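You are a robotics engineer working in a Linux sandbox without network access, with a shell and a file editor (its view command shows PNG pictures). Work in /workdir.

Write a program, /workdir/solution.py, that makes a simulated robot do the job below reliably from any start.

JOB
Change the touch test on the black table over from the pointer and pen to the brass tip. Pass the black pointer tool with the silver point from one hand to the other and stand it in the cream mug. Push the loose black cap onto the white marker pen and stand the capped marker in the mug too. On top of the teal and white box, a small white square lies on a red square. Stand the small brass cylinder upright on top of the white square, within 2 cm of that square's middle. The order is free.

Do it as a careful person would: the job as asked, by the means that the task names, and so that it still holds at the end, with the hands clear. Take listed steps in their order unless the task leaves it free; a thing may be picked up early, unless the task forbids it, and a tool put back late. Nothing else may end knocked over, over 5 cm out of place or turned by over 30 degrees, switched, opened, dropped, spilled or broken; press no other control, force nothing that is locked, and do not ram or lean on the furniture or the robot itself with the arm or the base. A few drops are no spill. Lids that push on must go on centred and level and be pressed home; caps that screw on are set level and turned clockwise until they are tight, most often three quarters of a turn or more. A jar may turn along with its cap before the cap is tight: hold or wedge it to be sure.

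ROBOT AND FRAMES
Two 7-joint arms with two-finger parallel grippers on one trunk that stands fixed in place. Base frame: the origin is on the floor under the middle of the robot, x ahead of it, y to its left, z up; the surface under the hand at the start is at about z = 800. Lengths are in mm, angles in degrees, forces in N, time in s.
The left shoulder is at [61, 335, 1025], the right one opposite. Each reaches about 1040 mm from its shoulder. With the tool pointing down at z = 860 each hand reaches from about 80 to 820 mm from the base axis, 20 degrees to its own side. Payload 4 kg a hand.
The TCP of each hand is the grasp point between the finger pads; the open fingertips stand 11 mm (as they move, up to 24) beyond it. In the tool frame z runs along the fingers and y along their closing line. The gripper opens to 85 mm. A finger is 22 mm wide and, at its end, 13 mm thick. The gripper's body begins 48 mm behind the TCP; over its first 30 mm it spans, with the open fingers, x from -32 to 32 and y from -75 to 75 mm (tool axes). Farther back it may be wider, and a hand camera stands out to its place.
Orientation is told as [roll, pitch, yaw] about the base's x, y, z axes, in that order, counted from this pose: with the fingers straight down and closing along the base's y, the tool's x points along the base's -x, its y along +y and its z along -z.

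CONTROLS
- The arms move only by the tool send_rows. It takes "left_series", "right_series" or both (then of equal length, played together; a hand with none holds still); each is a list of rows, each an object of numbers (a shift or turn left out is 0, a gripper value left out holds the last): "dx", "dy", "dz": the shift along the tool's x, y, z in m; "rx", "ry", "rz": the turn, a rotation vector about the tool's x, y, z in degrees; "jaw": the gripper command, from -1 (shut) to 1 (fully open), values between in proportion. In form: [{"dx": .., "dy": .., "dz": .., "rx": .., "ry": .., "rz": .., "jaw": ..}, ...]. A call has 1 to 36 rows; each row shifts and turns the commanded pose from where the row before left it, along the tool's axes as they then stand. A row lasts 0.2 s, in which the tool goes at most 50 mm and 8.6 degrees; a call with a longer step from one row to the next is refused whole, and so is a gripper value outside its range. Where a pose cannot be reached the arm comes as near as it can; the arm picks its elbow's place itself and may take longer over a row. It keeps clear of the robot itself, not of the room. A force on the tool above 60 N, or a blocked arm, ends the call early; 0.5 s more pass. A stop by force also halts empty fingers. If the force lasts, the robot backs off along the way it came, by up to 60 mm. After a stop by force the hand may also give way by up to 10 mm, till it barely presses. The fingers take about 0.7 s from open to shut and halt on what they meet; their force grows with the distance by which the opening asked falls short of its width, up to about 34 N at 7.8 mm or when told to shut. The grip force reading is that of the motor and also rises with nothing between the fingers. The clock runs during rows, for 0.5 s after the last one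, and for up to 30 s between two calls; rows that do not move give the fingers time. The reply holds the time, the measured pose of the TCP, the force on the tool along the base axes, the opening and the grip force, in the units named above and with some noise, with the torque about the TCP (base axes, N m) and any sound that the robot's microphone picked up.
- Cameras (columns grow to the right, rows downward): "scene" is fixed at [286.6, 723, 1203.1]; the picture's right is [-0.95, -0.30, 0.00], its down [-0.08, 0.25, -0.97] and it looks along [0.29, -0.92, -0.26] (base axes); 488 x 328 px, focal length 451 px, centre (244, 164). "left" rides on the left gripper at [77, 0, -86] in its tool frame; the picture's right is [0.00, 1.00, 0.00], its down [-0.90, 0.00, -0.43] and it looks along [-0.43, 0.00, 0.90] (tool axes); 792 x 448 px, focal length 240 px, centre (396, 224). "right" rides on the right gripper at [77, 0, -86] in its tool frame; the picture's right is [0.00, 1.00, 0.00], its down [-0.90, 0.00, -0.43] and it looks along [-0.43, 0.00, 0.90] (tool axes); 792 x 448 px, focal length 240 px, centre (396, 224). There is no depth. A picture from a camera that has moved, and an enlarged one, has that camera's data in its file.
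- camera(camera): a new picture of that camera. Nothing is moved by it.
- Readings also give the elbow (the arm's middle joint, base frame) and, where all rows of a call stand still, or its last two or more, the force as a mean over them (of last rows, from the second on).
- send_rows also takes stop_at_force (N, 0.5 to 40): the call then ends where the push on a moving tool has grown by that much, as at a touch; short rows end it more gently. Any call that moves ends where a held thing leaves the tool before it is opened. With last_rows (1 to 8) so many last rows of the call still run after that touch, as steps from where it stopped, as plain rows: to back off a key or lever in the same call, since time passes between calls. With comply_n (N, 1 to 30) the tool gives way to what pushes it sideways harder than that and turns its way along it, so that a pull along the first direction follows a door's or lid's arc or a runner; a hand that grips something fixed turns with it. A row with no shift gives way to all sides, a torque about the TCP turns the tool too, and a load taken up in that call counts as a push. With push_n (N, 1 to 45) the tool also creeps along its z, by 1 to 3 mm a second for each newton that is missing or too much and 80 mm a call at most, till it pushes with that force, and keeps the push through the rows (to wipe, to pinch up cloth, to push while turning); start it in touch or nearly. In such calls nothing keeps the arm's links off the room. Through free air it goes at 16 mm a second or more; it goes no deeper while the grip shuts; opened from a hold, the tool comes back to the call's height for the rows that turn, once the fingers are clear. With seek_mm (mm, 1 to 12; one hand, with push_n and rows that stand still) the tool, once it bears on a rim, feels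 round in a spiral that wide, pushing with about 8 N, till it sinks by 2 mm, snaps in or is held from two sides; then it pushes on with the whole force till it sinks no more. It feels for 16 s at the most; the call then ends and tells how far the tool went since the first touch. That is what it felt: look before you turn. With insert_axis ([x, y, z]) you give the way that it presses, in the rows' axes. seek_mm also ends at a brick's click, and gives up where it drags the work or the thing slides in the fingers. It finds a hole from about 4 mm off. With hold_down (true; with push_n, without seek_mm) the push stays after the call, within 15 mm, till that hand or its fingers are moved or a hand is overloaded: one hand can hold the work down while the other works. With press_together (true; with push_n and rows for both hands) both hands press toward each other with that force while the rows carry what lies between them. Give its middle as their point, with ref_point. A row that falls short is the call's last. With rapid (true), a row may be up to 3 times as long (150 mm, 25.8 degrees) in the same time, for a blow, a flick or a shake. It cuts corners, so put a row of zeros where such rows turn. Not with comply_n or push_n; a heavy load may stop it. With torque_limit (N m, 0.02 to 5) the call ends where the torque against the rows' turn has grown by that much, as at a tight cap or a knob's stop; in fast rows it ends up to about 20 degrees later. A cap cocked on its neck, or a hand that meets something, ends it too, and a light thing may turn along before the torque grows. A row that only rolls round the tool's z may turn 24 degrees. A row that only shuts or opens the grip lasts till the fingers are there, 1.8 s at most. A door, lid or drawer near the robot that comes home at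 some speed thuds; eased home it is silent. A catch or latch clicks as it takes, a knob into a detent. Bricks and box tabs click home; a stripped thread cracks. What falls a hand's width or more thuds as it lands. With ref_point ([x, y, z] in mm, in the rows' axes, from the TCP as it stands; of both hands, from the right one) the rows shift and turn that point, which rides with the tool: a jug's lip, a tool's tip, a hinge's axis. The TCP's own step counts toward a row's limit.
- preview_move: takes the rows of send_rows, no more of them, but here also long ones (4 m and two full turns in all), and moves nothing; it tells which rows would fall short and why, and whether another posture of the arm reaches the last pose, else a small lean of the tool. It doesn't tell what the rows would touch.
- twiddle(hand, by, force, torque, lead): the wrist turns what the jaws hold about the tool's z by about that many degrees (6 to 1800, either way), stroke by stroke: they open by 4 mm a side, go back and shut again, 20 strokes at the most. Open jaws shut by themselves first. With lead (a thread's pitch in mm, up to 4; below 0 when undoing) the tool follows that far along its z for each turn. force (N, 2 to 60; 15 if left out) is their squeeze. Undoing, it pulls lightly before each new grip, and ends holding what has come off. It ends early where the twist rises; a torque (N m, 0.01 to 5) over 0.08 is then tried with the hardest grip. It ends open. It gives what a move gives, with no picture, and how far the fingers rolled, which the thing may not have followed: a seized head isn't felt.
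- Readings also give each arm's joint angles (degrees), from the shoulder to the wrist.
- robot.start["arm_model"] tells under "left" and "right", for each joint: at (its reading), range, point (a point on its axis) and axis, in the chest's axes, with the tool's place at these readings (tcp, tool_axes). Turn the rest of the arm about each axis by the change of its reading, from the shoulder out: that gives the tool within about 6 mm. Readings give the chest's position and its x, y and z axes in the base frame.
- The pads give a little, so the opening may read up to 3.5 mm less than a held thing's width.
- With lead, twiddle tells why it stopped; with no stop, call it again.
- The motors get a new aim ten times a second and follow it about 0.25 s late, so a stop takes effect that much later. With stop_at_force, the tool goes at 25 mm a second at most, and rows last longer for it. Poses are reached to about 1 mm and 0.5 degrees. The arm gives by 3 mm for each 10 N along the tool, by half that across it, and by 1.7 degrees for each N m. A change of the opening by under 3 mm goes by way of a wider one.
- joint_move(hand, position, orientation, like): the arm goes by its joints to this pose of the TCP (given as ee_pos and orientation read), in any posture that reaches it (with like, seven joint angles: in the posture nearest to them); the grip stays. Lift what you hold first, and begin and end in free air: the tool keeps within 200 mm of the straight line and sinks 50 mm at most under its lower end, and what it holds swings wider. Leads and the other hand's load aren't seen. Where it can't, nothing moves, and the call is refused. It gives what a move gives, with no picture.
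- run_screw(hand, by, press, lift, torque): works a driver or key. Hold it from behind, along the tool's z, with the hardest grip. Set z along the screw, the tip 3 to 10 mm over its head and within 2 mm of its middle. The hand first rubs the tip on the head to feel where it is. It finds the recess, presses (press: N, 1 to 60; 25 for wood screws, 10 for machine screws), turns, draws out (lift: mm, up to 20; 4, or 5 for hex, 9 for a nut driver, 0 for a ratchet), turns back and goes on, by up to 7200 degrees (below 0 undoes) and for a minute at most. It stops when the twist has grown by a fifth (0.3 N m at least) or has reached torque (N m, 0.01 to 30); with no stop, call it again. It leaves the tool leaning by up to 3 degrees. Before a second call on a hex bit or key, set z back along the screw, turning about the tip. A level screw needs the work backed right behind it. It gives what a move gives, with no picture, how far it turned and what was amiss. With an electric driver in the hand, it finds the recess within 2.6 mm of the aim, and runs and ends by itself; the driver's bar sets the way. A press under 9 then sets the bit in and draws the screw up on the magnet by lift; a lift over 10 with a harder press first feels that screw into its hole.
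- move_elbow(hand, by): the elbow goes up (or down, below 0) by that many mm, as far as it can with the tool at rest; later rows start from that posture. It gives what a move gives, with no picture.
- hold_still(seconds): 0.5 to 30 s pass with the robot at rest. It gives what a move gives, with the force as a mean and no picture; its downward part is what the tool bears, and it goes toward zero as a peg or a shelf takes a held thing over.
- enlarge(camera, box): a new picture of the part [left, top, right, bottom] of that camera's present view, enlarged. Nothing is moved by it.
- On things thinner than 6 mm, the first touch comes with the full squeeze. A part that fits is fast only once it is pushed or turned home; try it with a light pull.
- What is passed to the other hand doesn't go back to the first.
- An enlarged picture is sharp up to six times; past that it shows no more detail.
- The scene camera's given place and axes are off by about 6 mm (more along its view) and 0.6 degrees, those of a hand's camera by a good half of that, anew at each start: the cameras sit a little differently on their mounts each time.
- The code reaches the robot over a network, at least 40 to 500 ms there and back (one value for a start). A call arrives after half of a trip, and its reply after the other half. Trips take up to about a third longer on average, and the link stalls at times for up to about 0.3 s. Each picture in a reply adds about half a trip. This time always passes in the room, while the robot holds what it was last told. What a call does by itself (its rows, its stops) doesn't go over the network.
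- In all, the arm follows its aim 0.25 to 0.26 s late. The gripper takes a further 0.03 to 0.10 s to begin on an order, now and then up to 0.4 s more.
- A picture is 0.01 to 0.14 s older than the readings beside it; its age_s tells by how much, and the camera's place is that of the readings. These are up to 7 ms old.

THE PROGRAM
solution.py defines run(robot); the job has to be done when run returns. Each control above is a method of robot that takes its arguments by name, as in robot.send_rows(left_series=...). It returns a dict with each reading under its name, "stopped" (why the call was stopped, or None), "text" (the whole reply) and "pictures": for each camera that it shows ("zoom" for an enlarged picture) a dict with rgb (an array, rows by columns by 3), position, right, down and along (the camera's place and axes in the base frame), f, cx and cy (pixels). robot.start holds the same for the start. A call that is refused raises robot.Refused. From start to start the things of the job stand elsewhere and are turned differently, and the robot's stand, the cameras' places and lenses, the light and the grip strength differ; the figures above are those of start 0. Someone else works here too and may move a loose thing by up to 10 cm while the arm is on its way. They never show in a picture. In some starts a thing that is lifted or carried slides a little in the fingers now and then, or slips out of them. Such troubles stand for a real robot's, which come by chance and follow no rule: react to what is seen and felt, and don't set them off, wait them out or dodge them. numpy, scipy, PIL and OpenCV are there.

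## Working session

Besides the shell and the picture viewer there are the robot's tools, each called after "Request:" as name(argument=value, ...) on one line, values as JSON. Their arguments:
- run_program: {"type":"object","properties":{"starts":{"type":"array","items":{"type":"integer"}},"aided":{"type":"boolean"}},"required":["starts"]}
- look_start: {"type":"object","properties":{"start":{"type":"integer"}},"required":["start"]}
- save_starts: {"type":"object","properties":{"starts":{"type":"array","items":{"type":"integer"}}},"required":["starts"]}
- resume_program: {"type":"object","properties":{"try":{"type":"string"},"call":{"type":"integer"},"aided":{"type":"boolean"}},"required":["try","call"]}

Start 0 reads:
time_s: 0.0
left_ee_pos: [438.4, 139.3, 1136.0]
left_orientation: [0.0, 0.0, 0.0]
left_ft_force: [0.3, -0.2, 0.3]
left_moment: [0.03, 0.01, -0.01]
left_gripper_width: 85.3
left_grip_force: 0.0
left_joint angles: [6.2, 17.5, -30.0, 71.5, 8.7, 93.2, 145.4]
left_elbow: [183.4, 322.3, 1426.8]
right_ee_pos: [447.3, -309.0, 1115.7]
right_orientation: [0.0, -0.1, 0.0]
right_ft_force: [-0.1, 0.1, -0.5]
right_moment: [0.03, 0.01, 0.04]
right_gripper_width: 85.2
right_grip_force: 0.0
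right_joint angles: [-47.1, 28.0, -81.9, 81.0, 27.8, 94.1, 148.4]
right_elbow: [184.1, -479.4, 1399.2]
chest position: [-0.1, -0.1, 1025.0]
chest axes: [[1.0, 0.0, 0.0], [0.0, 1.0, 0.0], [0.0, 0.0, 1.0]]
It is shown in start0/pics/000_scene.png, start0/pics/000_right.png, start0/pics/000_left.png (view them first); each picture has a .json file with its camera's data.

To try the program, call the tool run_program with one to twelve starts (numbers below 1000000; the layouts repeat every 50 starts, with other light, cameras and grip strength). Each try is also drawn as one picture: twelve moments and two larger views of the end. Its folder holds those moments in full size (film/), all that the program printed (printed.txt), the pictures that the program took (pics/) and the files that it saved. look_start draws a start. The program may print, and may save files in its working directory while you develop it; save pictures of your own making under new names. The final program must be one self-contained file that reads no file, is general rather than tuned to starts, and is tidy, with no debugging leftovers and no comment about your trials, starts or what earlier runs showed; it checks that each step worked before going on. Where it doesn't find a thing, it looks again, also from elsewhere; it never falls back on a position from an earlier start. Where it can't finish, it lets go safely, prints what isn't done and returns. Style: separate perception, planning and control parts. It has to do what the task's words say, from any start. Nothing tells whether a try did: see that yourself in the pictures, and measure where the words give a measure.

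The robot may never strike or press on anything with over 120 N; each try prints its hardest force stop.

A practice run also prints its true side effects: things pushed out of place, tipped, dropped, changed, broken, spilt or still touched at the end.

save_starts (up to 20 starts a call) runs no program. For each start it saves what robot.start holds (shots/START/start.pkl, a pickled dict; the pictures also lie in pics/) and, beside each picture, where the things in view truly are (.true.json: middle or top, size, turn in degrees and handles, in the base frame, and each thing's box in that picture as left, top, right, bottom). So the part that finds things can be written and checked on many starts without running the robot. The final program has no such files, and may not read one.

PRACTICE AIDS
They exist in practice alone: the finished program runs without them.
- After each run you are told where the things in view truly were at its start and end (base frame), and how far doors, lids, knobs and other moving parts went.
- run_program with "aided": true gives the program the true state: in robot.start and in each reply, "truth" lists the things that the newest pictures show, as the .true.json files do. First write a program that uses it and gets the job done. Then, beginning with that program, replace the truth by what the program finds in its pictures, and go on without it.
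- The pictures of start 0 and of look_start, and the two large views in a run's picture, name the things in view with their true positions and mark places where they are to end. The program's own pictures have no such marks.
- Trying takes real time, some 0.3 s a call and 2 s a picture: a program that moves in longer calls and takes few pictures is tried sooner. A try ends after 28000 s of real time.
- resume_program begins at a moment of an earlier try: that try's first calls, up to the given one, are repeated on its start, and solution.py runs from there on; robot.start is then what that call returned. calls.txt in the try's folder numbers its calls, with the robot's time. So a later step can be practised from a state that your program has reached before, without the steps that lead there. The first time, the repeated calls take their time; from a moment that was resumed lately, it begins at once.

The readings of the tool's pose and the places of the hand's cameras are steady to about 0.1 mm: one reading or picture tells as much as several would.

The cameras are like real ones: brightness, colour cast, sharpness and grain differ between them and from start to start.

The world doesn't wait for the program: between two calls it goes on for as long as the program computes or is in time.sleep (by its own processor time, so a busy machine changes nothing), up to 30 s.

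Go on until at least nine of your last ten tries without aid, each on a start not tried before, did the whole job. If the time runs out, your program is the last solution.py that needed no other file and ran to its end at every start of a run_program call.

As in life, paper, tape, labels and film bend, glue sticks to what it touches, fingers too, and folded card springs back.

```bash
cd /workdir; ls -laR . | head -50; cat start0/pics/*.json; nproc; free -g; python3 -c "import cv2, scipy, numpy; print(cv2.__version__, scipy.__version__, numpy.__version__)"
```

```text
.:
total 16
drwxr-xr-x  4 agent agent 4096 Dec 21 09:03 .
drwxr-xr-x 22 root  root  4096 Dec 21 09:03 ..
drwxr-xr-x  2 agent agent 4096 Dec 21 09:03 pics
drwxr-xr-x  3 agent agent 4096 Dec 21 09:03 start0

./pics:
total 8
drwxr-xr-x 2 agent agent 4096 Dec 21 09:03 .
drwxr-xr-x 4 agent agent 4096 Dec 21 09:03 ..

./start0:
total 12
drwxr-xr-x 3 agent agent 4096 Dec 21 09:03 .
drwxr-xr-x 4 agent agent 4096 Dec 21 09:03 ..
drwxr-xr-x 2 agent agent 4096 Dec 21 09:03 pics

./start0/pics:
total 1140
drwxr-xr-x 2 agent agent   4096 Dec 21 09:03 .
drwxr-xr-x 3 agent agent   4096 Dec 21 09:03 ..
-rw-r--r-- 1 agent agent    194 Jan  1  1970 000_left.json
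-rw-r--r-- 1 agent agent 467015 Jan  1  1970 000_left.png
-rw-r--r-- 1 agent agent    194 Jan  1  1970 000_right.json
-rw-r--r-- 1 agent agent 451350 Jan  1  1970 000_right.png
-rw-r--r-- 1 agent agent    197 Jan  1  1970 000_scene.json
-rw-r--r-- 1 agent agent 220735 Jan  1  1970 000_scene.png
{"position": [361.5, 139.8, 1222.4], "right": [0.0009, 1.0, -0.0007], "down": [0.9037, -0.0005, 0.4283], "along": [0.4283, -0.001, -0.9037], "f": 240.0, "cx": 396.0, "cy": 224.0, "age_s": 0.099}{"position": [370.6, -308.8, 1201.9], "right": [0.0012, 1.0, -0.0007], "down": [0.903, -0.0007, 0.4297], "along": [0.4297, -0.0011, -0.903], "f": 240.0, "cx": 396.0, "cy": 224.0, "age_s": 0.092}{"position": [286.6, 723.0, 1203.1], "right": [-0.9532, -0.3024, 0.0], "down": [-0.0778, 0.2454, -0.9663], "along": [0.2922, -0.9211, -0.2574], "f": 450.6, "cx": 244.0, "cy": 164.0, "age_s": 0.111}2
               total        used        free      shared  buff/cache   available
Mem:               3           0           3           0           0           3
Swap:              0           0           0
4.12.0 1.16.1 2.3.5
```

View /workdir/start0/pics/000_scene.png

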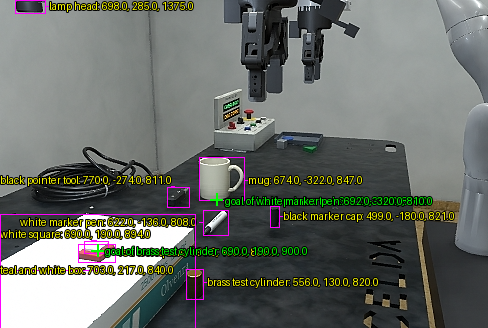

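View /workdir/start0/pics/000_right.png

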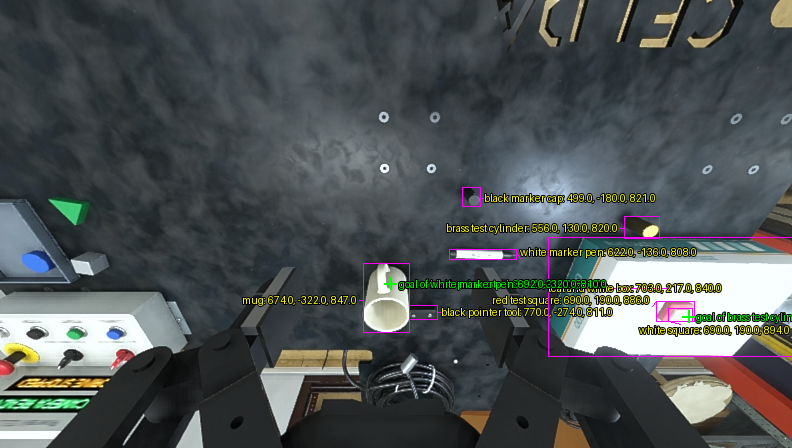

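View /workdir/start0/pics/000_left.png

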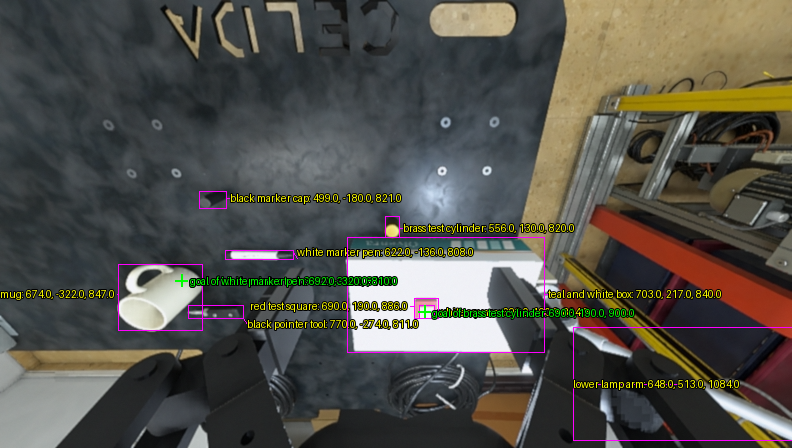

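Request:
save_starts(starts=[0,1,2,3,4,5,6,7,8,9,10,11,12,13,14,15,16,17,18,19])

```text
shots/0: start.pkl, pics/000_scene.true.json, pics/000_right.true.json, pics/000_left.true.json
shots/1: start.pkl, pics/000_scene.true.json, pics/000_right.true.json, pics/000_left.true.json
shots/2: start.pkl, pics/000_scene.true.json, pics/000_right.true.json, pics/000_left.true.json
shots/3: start.pkl, pics/000_scene.true.json, pics/000_right.true.json, pics/000_left.true.json
shots/4: start.pkl, pics/000_scene.true.json, pics/000_right.true.json, pics/000_left.true.json
shots/5: start.pkl, pics/000_scene.true.json, pics/000_right.true.json, pics/000_left.true.json
shots/6: start.pkl, pics/000_scene.true.json, pics/000_right.true.json, pics/000_left.true.json
shots/7: start.pkl, pics/000_scene.true.json, pics/000_right.true.json, pics/000_left.true.json
shots/8: start.pkl, pics/000_scene.true.json, pics/000_right.true.json, pics/000_left.true.json
shots/9: start.pkl, pics/000_scene.true.json, pics/000_right.true.json, pics/000_left.true.json
shots/10: start.pkl, pics/000_scene.true.json, pics/000_right.true.json, pics/000_left.true.json
shots/11: start.pkl, pics/000_scene.true.json, pics/000_right.true.json, pics/000_left.true.json
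shots/12: start.pkl, pics/000_scene.true.json, pics/000_right.true.json, pics/000_left.true.json
shots/13: start.pkl, pics/000_scene.true.json, pics/000_right.true.json, pics/000_left.true.json
shots/14: start.pkl, pics/000_scene.true.json, pics/000_right.true.json, pics/000_left.true.json
shots/15: start.pkl, pics/000_scene.true.json, pics/000_right.true.json, pics/000_left.true.json
shots/16: start.pkl, pics/000_scene.true.json, pics/000_right.true.json, pics/000_left.true.json
shots/17: start.pkl, pics/000_scene.true.json, pics/000_right.true.json, pics/000_left.true.json
shots/18: start.pkl, pics/000_scene.true.json, pics/000_right.true.json, pics/000_left.true.json
shots/19: start.pkl, pics/000_scene.true.json, pics/000_right.true.json, pics/000_left.true.json
```

```bash
cd /workdir; ls -R shots/0; cat shots/0/pics/000_left.true.json; echo; cat shots/0/pics/000_right.true.json; echo; cat shots/0/pics/000_scene.true.json; python3 -c "
import pickle
s=pickle.load(open('shots/0/start.pkl','rb'))
for k,v in s.items():
    if k!='pictures': print(k,':',v)
for k,v in s['pictures'].items(): print(k,{a:(b.shape if a=='rgb' else b) for a,b in v.items()})
"; pip list 2>/dev/null
```

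```text
shots/0:
pics
start.pkl

shots/0/pics:
000_left.json
000_left.png
000_left.true.json
000_right.json
000_right.png
000_right.true.json
000_scene.json
000_scene.png
000_scene.true.json
{"time_s": 0.0, "things": [{"name": "black pointer tool", "centre": [770.0, -274.0, 811.0], "size": [118.0, 24.0, 22.0], "yaw": -89.0, "tilt": 0, "foot_top_z": [800.0, 822.0], "box": [188, 305, 243, 318]}, {"name": "mug", "centre": [674.0, -322.0, 847.0], "size": [116.0, 78.0, 95.0], "yaw": -173.0, "tilt": 0, "foot_top_z": [800.0, 895.0], "handles": [[621.0, -329.0, 855.0]], "box": [118, 264, 202, 330]}, {"name": "white marker pen", "centre": [622.0, -136.0, 808.0], "size": [17.0, 17.0, 129.0], "yaw": -2.0, "tilt": 90, "foot_top_z": [798.0, 818.0], "box": [225, 250, 293, 259]}, {"name": "brass test cylinder", "centre": [556.0, 130.0, 820.0], "size": [25.0, 25.0, 40.0], "yaw": 112.0, "tilt": 0, "foot_top_z": [800.0, 840.0], "box": [385, 216, 399, 237]}, {"name": "white square", "centre": [690.0, 190.0, 894.0], "size": [25.0, 25.0, 5.0], "yaw": 0.0, "tilt": 0, "foot_top_z": [892.0, 897.0], "box": [419, 305, 434, 318]}, {"name": "black marker cap", "centre": [499.0, -180.0, 821.0], "size": [21.0, 18.0, 42.0], "yaw": 0.0, "tilt": 0, "foot_top_z": [800.0, 842.0], "box": [199, 191, 226, 208]}, {"name": "red test square", "centre": [690.0, 190.0, 886.0], "size": [40.0, 40.0, 12.0], "yaw": 0.0, "tilt": 0, "foot_top_z": [880.0, 892.0], "box": [414, 298, 438, 318]}, {"name": "lamp head", "centre": [698.0, 285.0, 1375.0], "handles": [[659.0, 277.0, 1387.0]], "moves": "turns", "axis": [0.94, 0.33, 0.0], "pivot": [668.0, 376.0, 1364.0], "now": 0.0, "shut_open": [-25.0, 25.0]}, {"name": "teal and white box", "centre": [703.0, 217.0, 840.0], "size": [222.0, 330.0, 80.0], "yaw": -1.0, "tilt": 0, "foot_top_z":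 [800.0, 880.0], "box": [347, 237, 544, 352]}, {"name": "lower lamp arm", "centre": [648.0, 513.0, 1084.0], "handles": [[659.0, 499.0, 1055.0]], "moves": "turns", "axis": [0.94, 0.33, 0.0], "pivot": [708.0, 428.0, 915.0], "now": 0.0, "shut_open": [-20.0, 20.0], "box": [573, 327, 792, 440]}]}
{"time_s": 0.0, "things": [{"name": "black pointer tool", "centre": [770.0, -274.0, 811.0], "size": [118.0, 24.0, 22.0], "yaw": -89.0, "tilt": 0, "foot_top_z": [800.0, 822.0], "box": [409, 305, 437, 319]}, {"name": "mug", "centre": [674.0, -322.0, 847.0], "size": [116.0, 78.0, 95.0], "yaw": -173.0, "tilt": 0, "foot_top_z": [800.0, 895.0], "handles": [[621.0, -329.0, 855.0]], "box": [363, 263, 409, 332]}, {"name": "white marker pen", "centre": [622.0, -136.0, 808.0], "size": [17.0, 17.0, 129.0], "yaw": -2.0, "tilt": 90, "foot_top_z": [798.0, 818.0], "box": [449, 249, 516, 259]}, {"name": "brass test cylinder", "centre": [556.0, 130.0, 820.0], "size": [25.0, 25.0, 40.0], "yaw": 112.0, "tilt": 0, "foot_top_z": [800.0, 840.0], "box": [624, 216, 659, 238]}, {"name": "white square", "centre": [690.0, 190.0, 894.0], "size": [25.0, 25.0, 5.0], "yaw": 0.0, "tilt": 0, "foot_top_z": [892.0, 897.0], "box": [668, 308, 692, 321]}, {"name": "black marker cap", "centre": [499.0, -180.0, 821.0], "size": [21.0, 18.0, 42.0], "yaw": 0.0, "tilt": 0, "foot_top_z": [800.0, 842.0], "box": [462, 187, 480, 206]}, {"name": "red test square", "centre": [690.0, 190.0, 886.0], "size": [40.0, 40.0, 12.0], "yaw": 0.0, "tilt": 0, "foot_top_z": [880.0, 892.0], "box": [656, 301, 694, 321]}, {"name": "lamp head", "centre": [698.0, 285.0, 1375.0], "handles": [[659.0, 277.0, 1387.0]], "moves": "turns", "axis": [0.94, 0.33, 0.0], "pivot": [668.0, 376.0, 1364.0], "now": 0.0, "shut_open": [-25.0, 25.0]}, {"name": "teal and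 white box", "centre": [703.0, 217.0, 840.0], "size": [222.0, 330.0, 80.0], "yaw": -1.0, "tilt": 0, "foot_top_z": [800.0, 880.0], "box": [548, 237, 792, 356]}, {"name": "lower lamp arm", "centre": [648.0, 513.0, 1084.0], "handles": [[659.0, 499.0, 1055.0]], "moves": "turns", "axis": [0.94, 0.33, 0.0], "pivot": [708.0, 428.0, 915.0], "now": 0.0, "shut_open": [-20.0, 20.0]}]}
{"time_s": 0.0, "things": [{"name": "black pointer tool", "centre": [770.0, -274.0, 811.0], "size": [118.0, 24.0, 22.0], "yaw": -89.0, "tilt": 0, "foot_top_z": [800.0, 822.0], "box": [167, 187, 189, 207]}, {"name": "mug", "centre": [674.0, -322.0, 847.0], "size": [116.0, 78.0, 95.0], "yaw": -173.0, "tilt": 0, "foot_top_z": [800.0, 895.0], "handles": [[621.0, -329.0, 855.0]], "box": [199, 157, 244, 200]}, {"name": "white marker pen", "centre": [622.0, -136.0, 808.0], "size": [17.0, 17.0, 129.0], "yaw": -2.0, "tilt": 90, "foot_top_z": [798.0, 818.0], "box": [203, 210, 228, 235]}, {"name": "brass test cylinder", "centre": [556.0, 130.0, 820.0], "size": [25.0, 25.0, 40.0], "yaw": 112.0, "tilt": 0, "foot_top_z": [800.0, 840.0], "box": [186, 269, 203, 299]}, {"name": "white square", "centre": [690.0, 190.0, 894.0], "size": [25.0, 25.0, 5.0], "yaw": 0.0, "tilt": 0, "foot_top_z": [892.0, 897.0], "box": [84, 241, 108, 253]}, {"name": "black marker cap", "centre": [499.0, -180.0, 821.0], "size": [21.0, 18.0, 42.0], "yaw": 0.0, "tilt": 0, "foot_top_z": [800.0, 842.0], "box": [270, 206, 279, 227]}, {"name": "red test square", "centre": [690.0, 190.0, 886.0], "size": [40.0, 40.0, 12.0], "yaw": 0.0, "tilt": 0, "foot_top_z": [880.0, 892.0], "box": [78, 244, 115, 262]}, {"name": "lamp head", "centre": [698.0, 285.0, 1375.0], "handles": [[659.0, 277.0, 1387.0]], "moves": "turns", "axis": [0.94, 0.33, 0.0], "pivot": [668.0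, 376.0, 1364.0], "now": 0.0, "shut_open": [-25.0, 25.0], "box": [15, 0, 45, 13]}, {"name": "teal and white box", "centre": [703.0, 217.0, 840.0], "size": [222.0, 330.0, 80.0], "yaw": -1.0, "tilt": 0, "foot_top_z": [800.0, 880.0], "box": [0, 214, 195, 328]}, {"name": "lower lamp arm", "centre": [648.0, 513.0, 1084.0], "handles": [[659.0, 499.0, 1055.0]], "moves": "turns", "axis": [0.94, 0.33, 0.0], "pivot": [708.0, 428.0, 915.0], "now": 0.0, "shut_open": [-20.0, 20.0]}]}stopped : None
text : time_s: 0.0
left_ee_pos: [438.4, 139.3, 1136.0]
left_orientation: [0.0, 0.0, 0.0]
left_ft_force: [0.3, -0.2, 0.3]
left_moment: [0.03, 0.01, -0.01]
left_gripper_width: 85.3
left_grip_force: 0.0
left_joint angles: [6.2, 17.5, -30.0, 71.5, 8.7, 93.2, 145.4]
left_elbow: [183.4, 322.3, 1426.8]
right_ee_pos: [447.3, -309.0, 1115.7]
right_orientation: [0.0, -0.1, 0.0]
right_ft_force: [-0.1, 0.1, -0.5]
right_moment: [0.03, 0.01, 0.04]
right_gripper_width: 85.2
right_grip_force: 0.0
right_joint angles: [-47.1, 28.0, -81.9, 81.0, 27.8, 94.1, 148.4]
right_elbow: [184.1, -479.4, 1399.2]
chest position: [-0.1, -0.1, 1025.0]
chest axes: [[1.0, 0.0, 0.0], [0.0, 1.0, 0.0], [0.0, 0.0, 1.0]]
time_s : 0.0
left_ee_pos : [438.4, 139.3, 1136.0]
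left_orientation : [0.0, 0.0, 0.0]
left_ft_force : [0.3, -0.2, 0.3]
left_moment : [0.03, 0.01, -0.01]
left_gripper_width : 85.3
left_grip_force : 0.0
left_joint angles : [6.2, 17.5, -30.0, 71.5, 8.7, 93.2, 145.4]
left_elbow : [183.4, 322.3, 1426.8]
right_ee_pos : [447.3, -309.0, 1115.7]
right_orientation : [0.0, -0.1, 0.0]
right_ft_force : [-0.1, 0.1, -0.5]
right_moment : [0.03, 0.01, 0.04]
right_gripper_width : 85.2
right_grip_force : 0.0
right_joint angles : [-47.1, 28.0, -81.9, 81.0, 27.8, 94.1, 148.4]
right_elbow : [184.1, -479.4, 1399.2]
chest position : [-0.1, -0.1, 1025.0]
chest axes : [[1.0, 0.0, 0.0], [0.0, 1.0, 0.0], [0.0, 0.0, 1.0]]
arm_model : {'left': {'at': [6.24, 17.52, -29.99, 71.48, 8.67, 93.19, 145.43], 'range': [[-175.0, 175.0], [-126.0, 126.0], [-175.0, 175.0], [2.0, 145.0], [-175.0, 175.0], [-117.0, 117.0], [-175.0, 175.0]], 'point': [[60.0, 330.0, -128.4], [60.6, 335.3, 0.0], [124.2, 334.8, 200.6], [183.6, 322.8, 402.2], [351.3, 199.5, 414.8], [438.3, 139.3, 420.7], [438.2, 139.2, 253.2]], 'axis': [[0.0, 0.0, -1.0], [0.1086, 0.9941, 0.0], [0.2993, -0.0327, 0.9536], [0.5679, 0.8092, -0.1505], [0.8221, -0.5666, 0.0558], [0.5675, 0.8234, 0.0], [0.0001, 0.0, -1.0]], 'slides': [False, False, False, False, False, False, False], 'tcp': [438.2, 139.2, 111.2], 'tool_axes': [[-1.0, 0.0, -0.0001], [0.0, 1.0, 0.0], [0.0001, 0.0, -1.0]]}, 'right': {'at': [-47.08, 28.02, -81.89, 80.96, 27.84, 94.12, 148.44], 'range': [[-175.0, 175.0], [-126.0, 126.0], [-175.0, 175.0], [2.0, 145.0], [-175.0, 175.0], [-117.0, 117.0], [-175.0, 175.0]], 'point': [[60.0, -330.0, -128.4], [56.1, -333.7, 0.0], [118.7, -410.4, 185.7], [182.9, -478.1, 374.4], [356.9, -364.6, 392.6], [446.8, -309.2, 400.4], [447.0, -309.1, 232.9]], 'axis': [[0.0, 0.0, 1.0], [0.7323, 0.6809, 0.0], [-0.3199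, 0.344, -0.8828], [-0.4918, 0.7361, 0.4651], [-0.85, -0.5217, -0.0732], [-0.5231, 0.8523, -0.0007], [-0.0015, -0.0001, 1.0]], 'slides': [False, False, False, False, False, False, False], 'tcp': [447.2, -309.0, 90.9], 'tool_axes': [[-1.0, 0.0003, -0.0015], [0.0003, 1.0, 0.0001], [0.0015, 0.0001, -1.0]]}}
scene {'position': array([ 286.6,  723. , 1203.1]), 'right': array([-0.9532, -0.3024,  0.    ]), 'down': array([-0.0778,  0.2454, -0.9663]), 'along': array([ 0.2922, -0.9211, -0.2574]), 'f': 450.6, 'cx': 244.0, 'cy': 164.0, 'age_s': 0.111, 'rgb': (328, 488, 3)}
right {'position': array([ 370.6, -308.8, 1201.9]), 'right': array([ 1.2e-03,  1.0e+00, -7.0e-04]), 'down': array([ 9.030e-01, -7.000e-04,  4.297e-01]), 'along': array([ 0.4297, -0.0011, -0.903 ]), 'f': 240.0, 'cx': 396.0, 'cy': 224.0, 'age_s': 0.092, 'rgb': (448, 792, 3)}
left {'position': array([ 361.5,  139.8, 1222.4]), 'right': array([ 9.e-04,  1.e+00, -7.e-04]), 'down': array([ 9.037e-01, -5.000e-04,  4.283e-01]), 'along': array([ 0.4283, -0.001 , -0.9037]), 'f': 240.0, 'cx': 396.0, 'cy': 224.0, 'age_s': 0.099, 'rgb': (448, 792, 3)}
```

Request:
save_starts(starts=[20,21,22,23,24,25,26,27,28,29])

```text
shots/20: start.pkl, pics/000_scene.true.json, pics/000_right.true.json, pics/000_left.true.json
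shots/21: start.pkl, pics/000_scene.true.json, pics/000_right.true.json, pics/000_left.true.json
shots/22: start.pkl, pics/000_scene.true.json, pics/000_right.true.json, pics/000_left.true.json
shots/23: start.pkl, pics/000_scene.true.json, pics/000_right.true.json, pics/000_left.true.json
shots/24: start.pkl, pics/000_scene.true.json, pics/000_right.true.json, pics/000_left.true.json
shots/25: start.pkl, pics/000_scene.true.json, pics/000_right.true.json, pics/000_left.true.json
shots/26: start.pkl, pics/000_scene.true.json, pics/000_right.true.json, pics/000_left.true.json
shots/27: start.pkl, pics/000_scene.true.json, pics/000_right.true.json, pics/000_left.true.json
shots/28: start.pkl, pics/000_scene.true.json, pics/000_right.true.json, pics/000_left.true.json
shots/29: start.pkl, pics/000_scene.true.json, pics/000_right.true.json, pics/000_left.true.json
```

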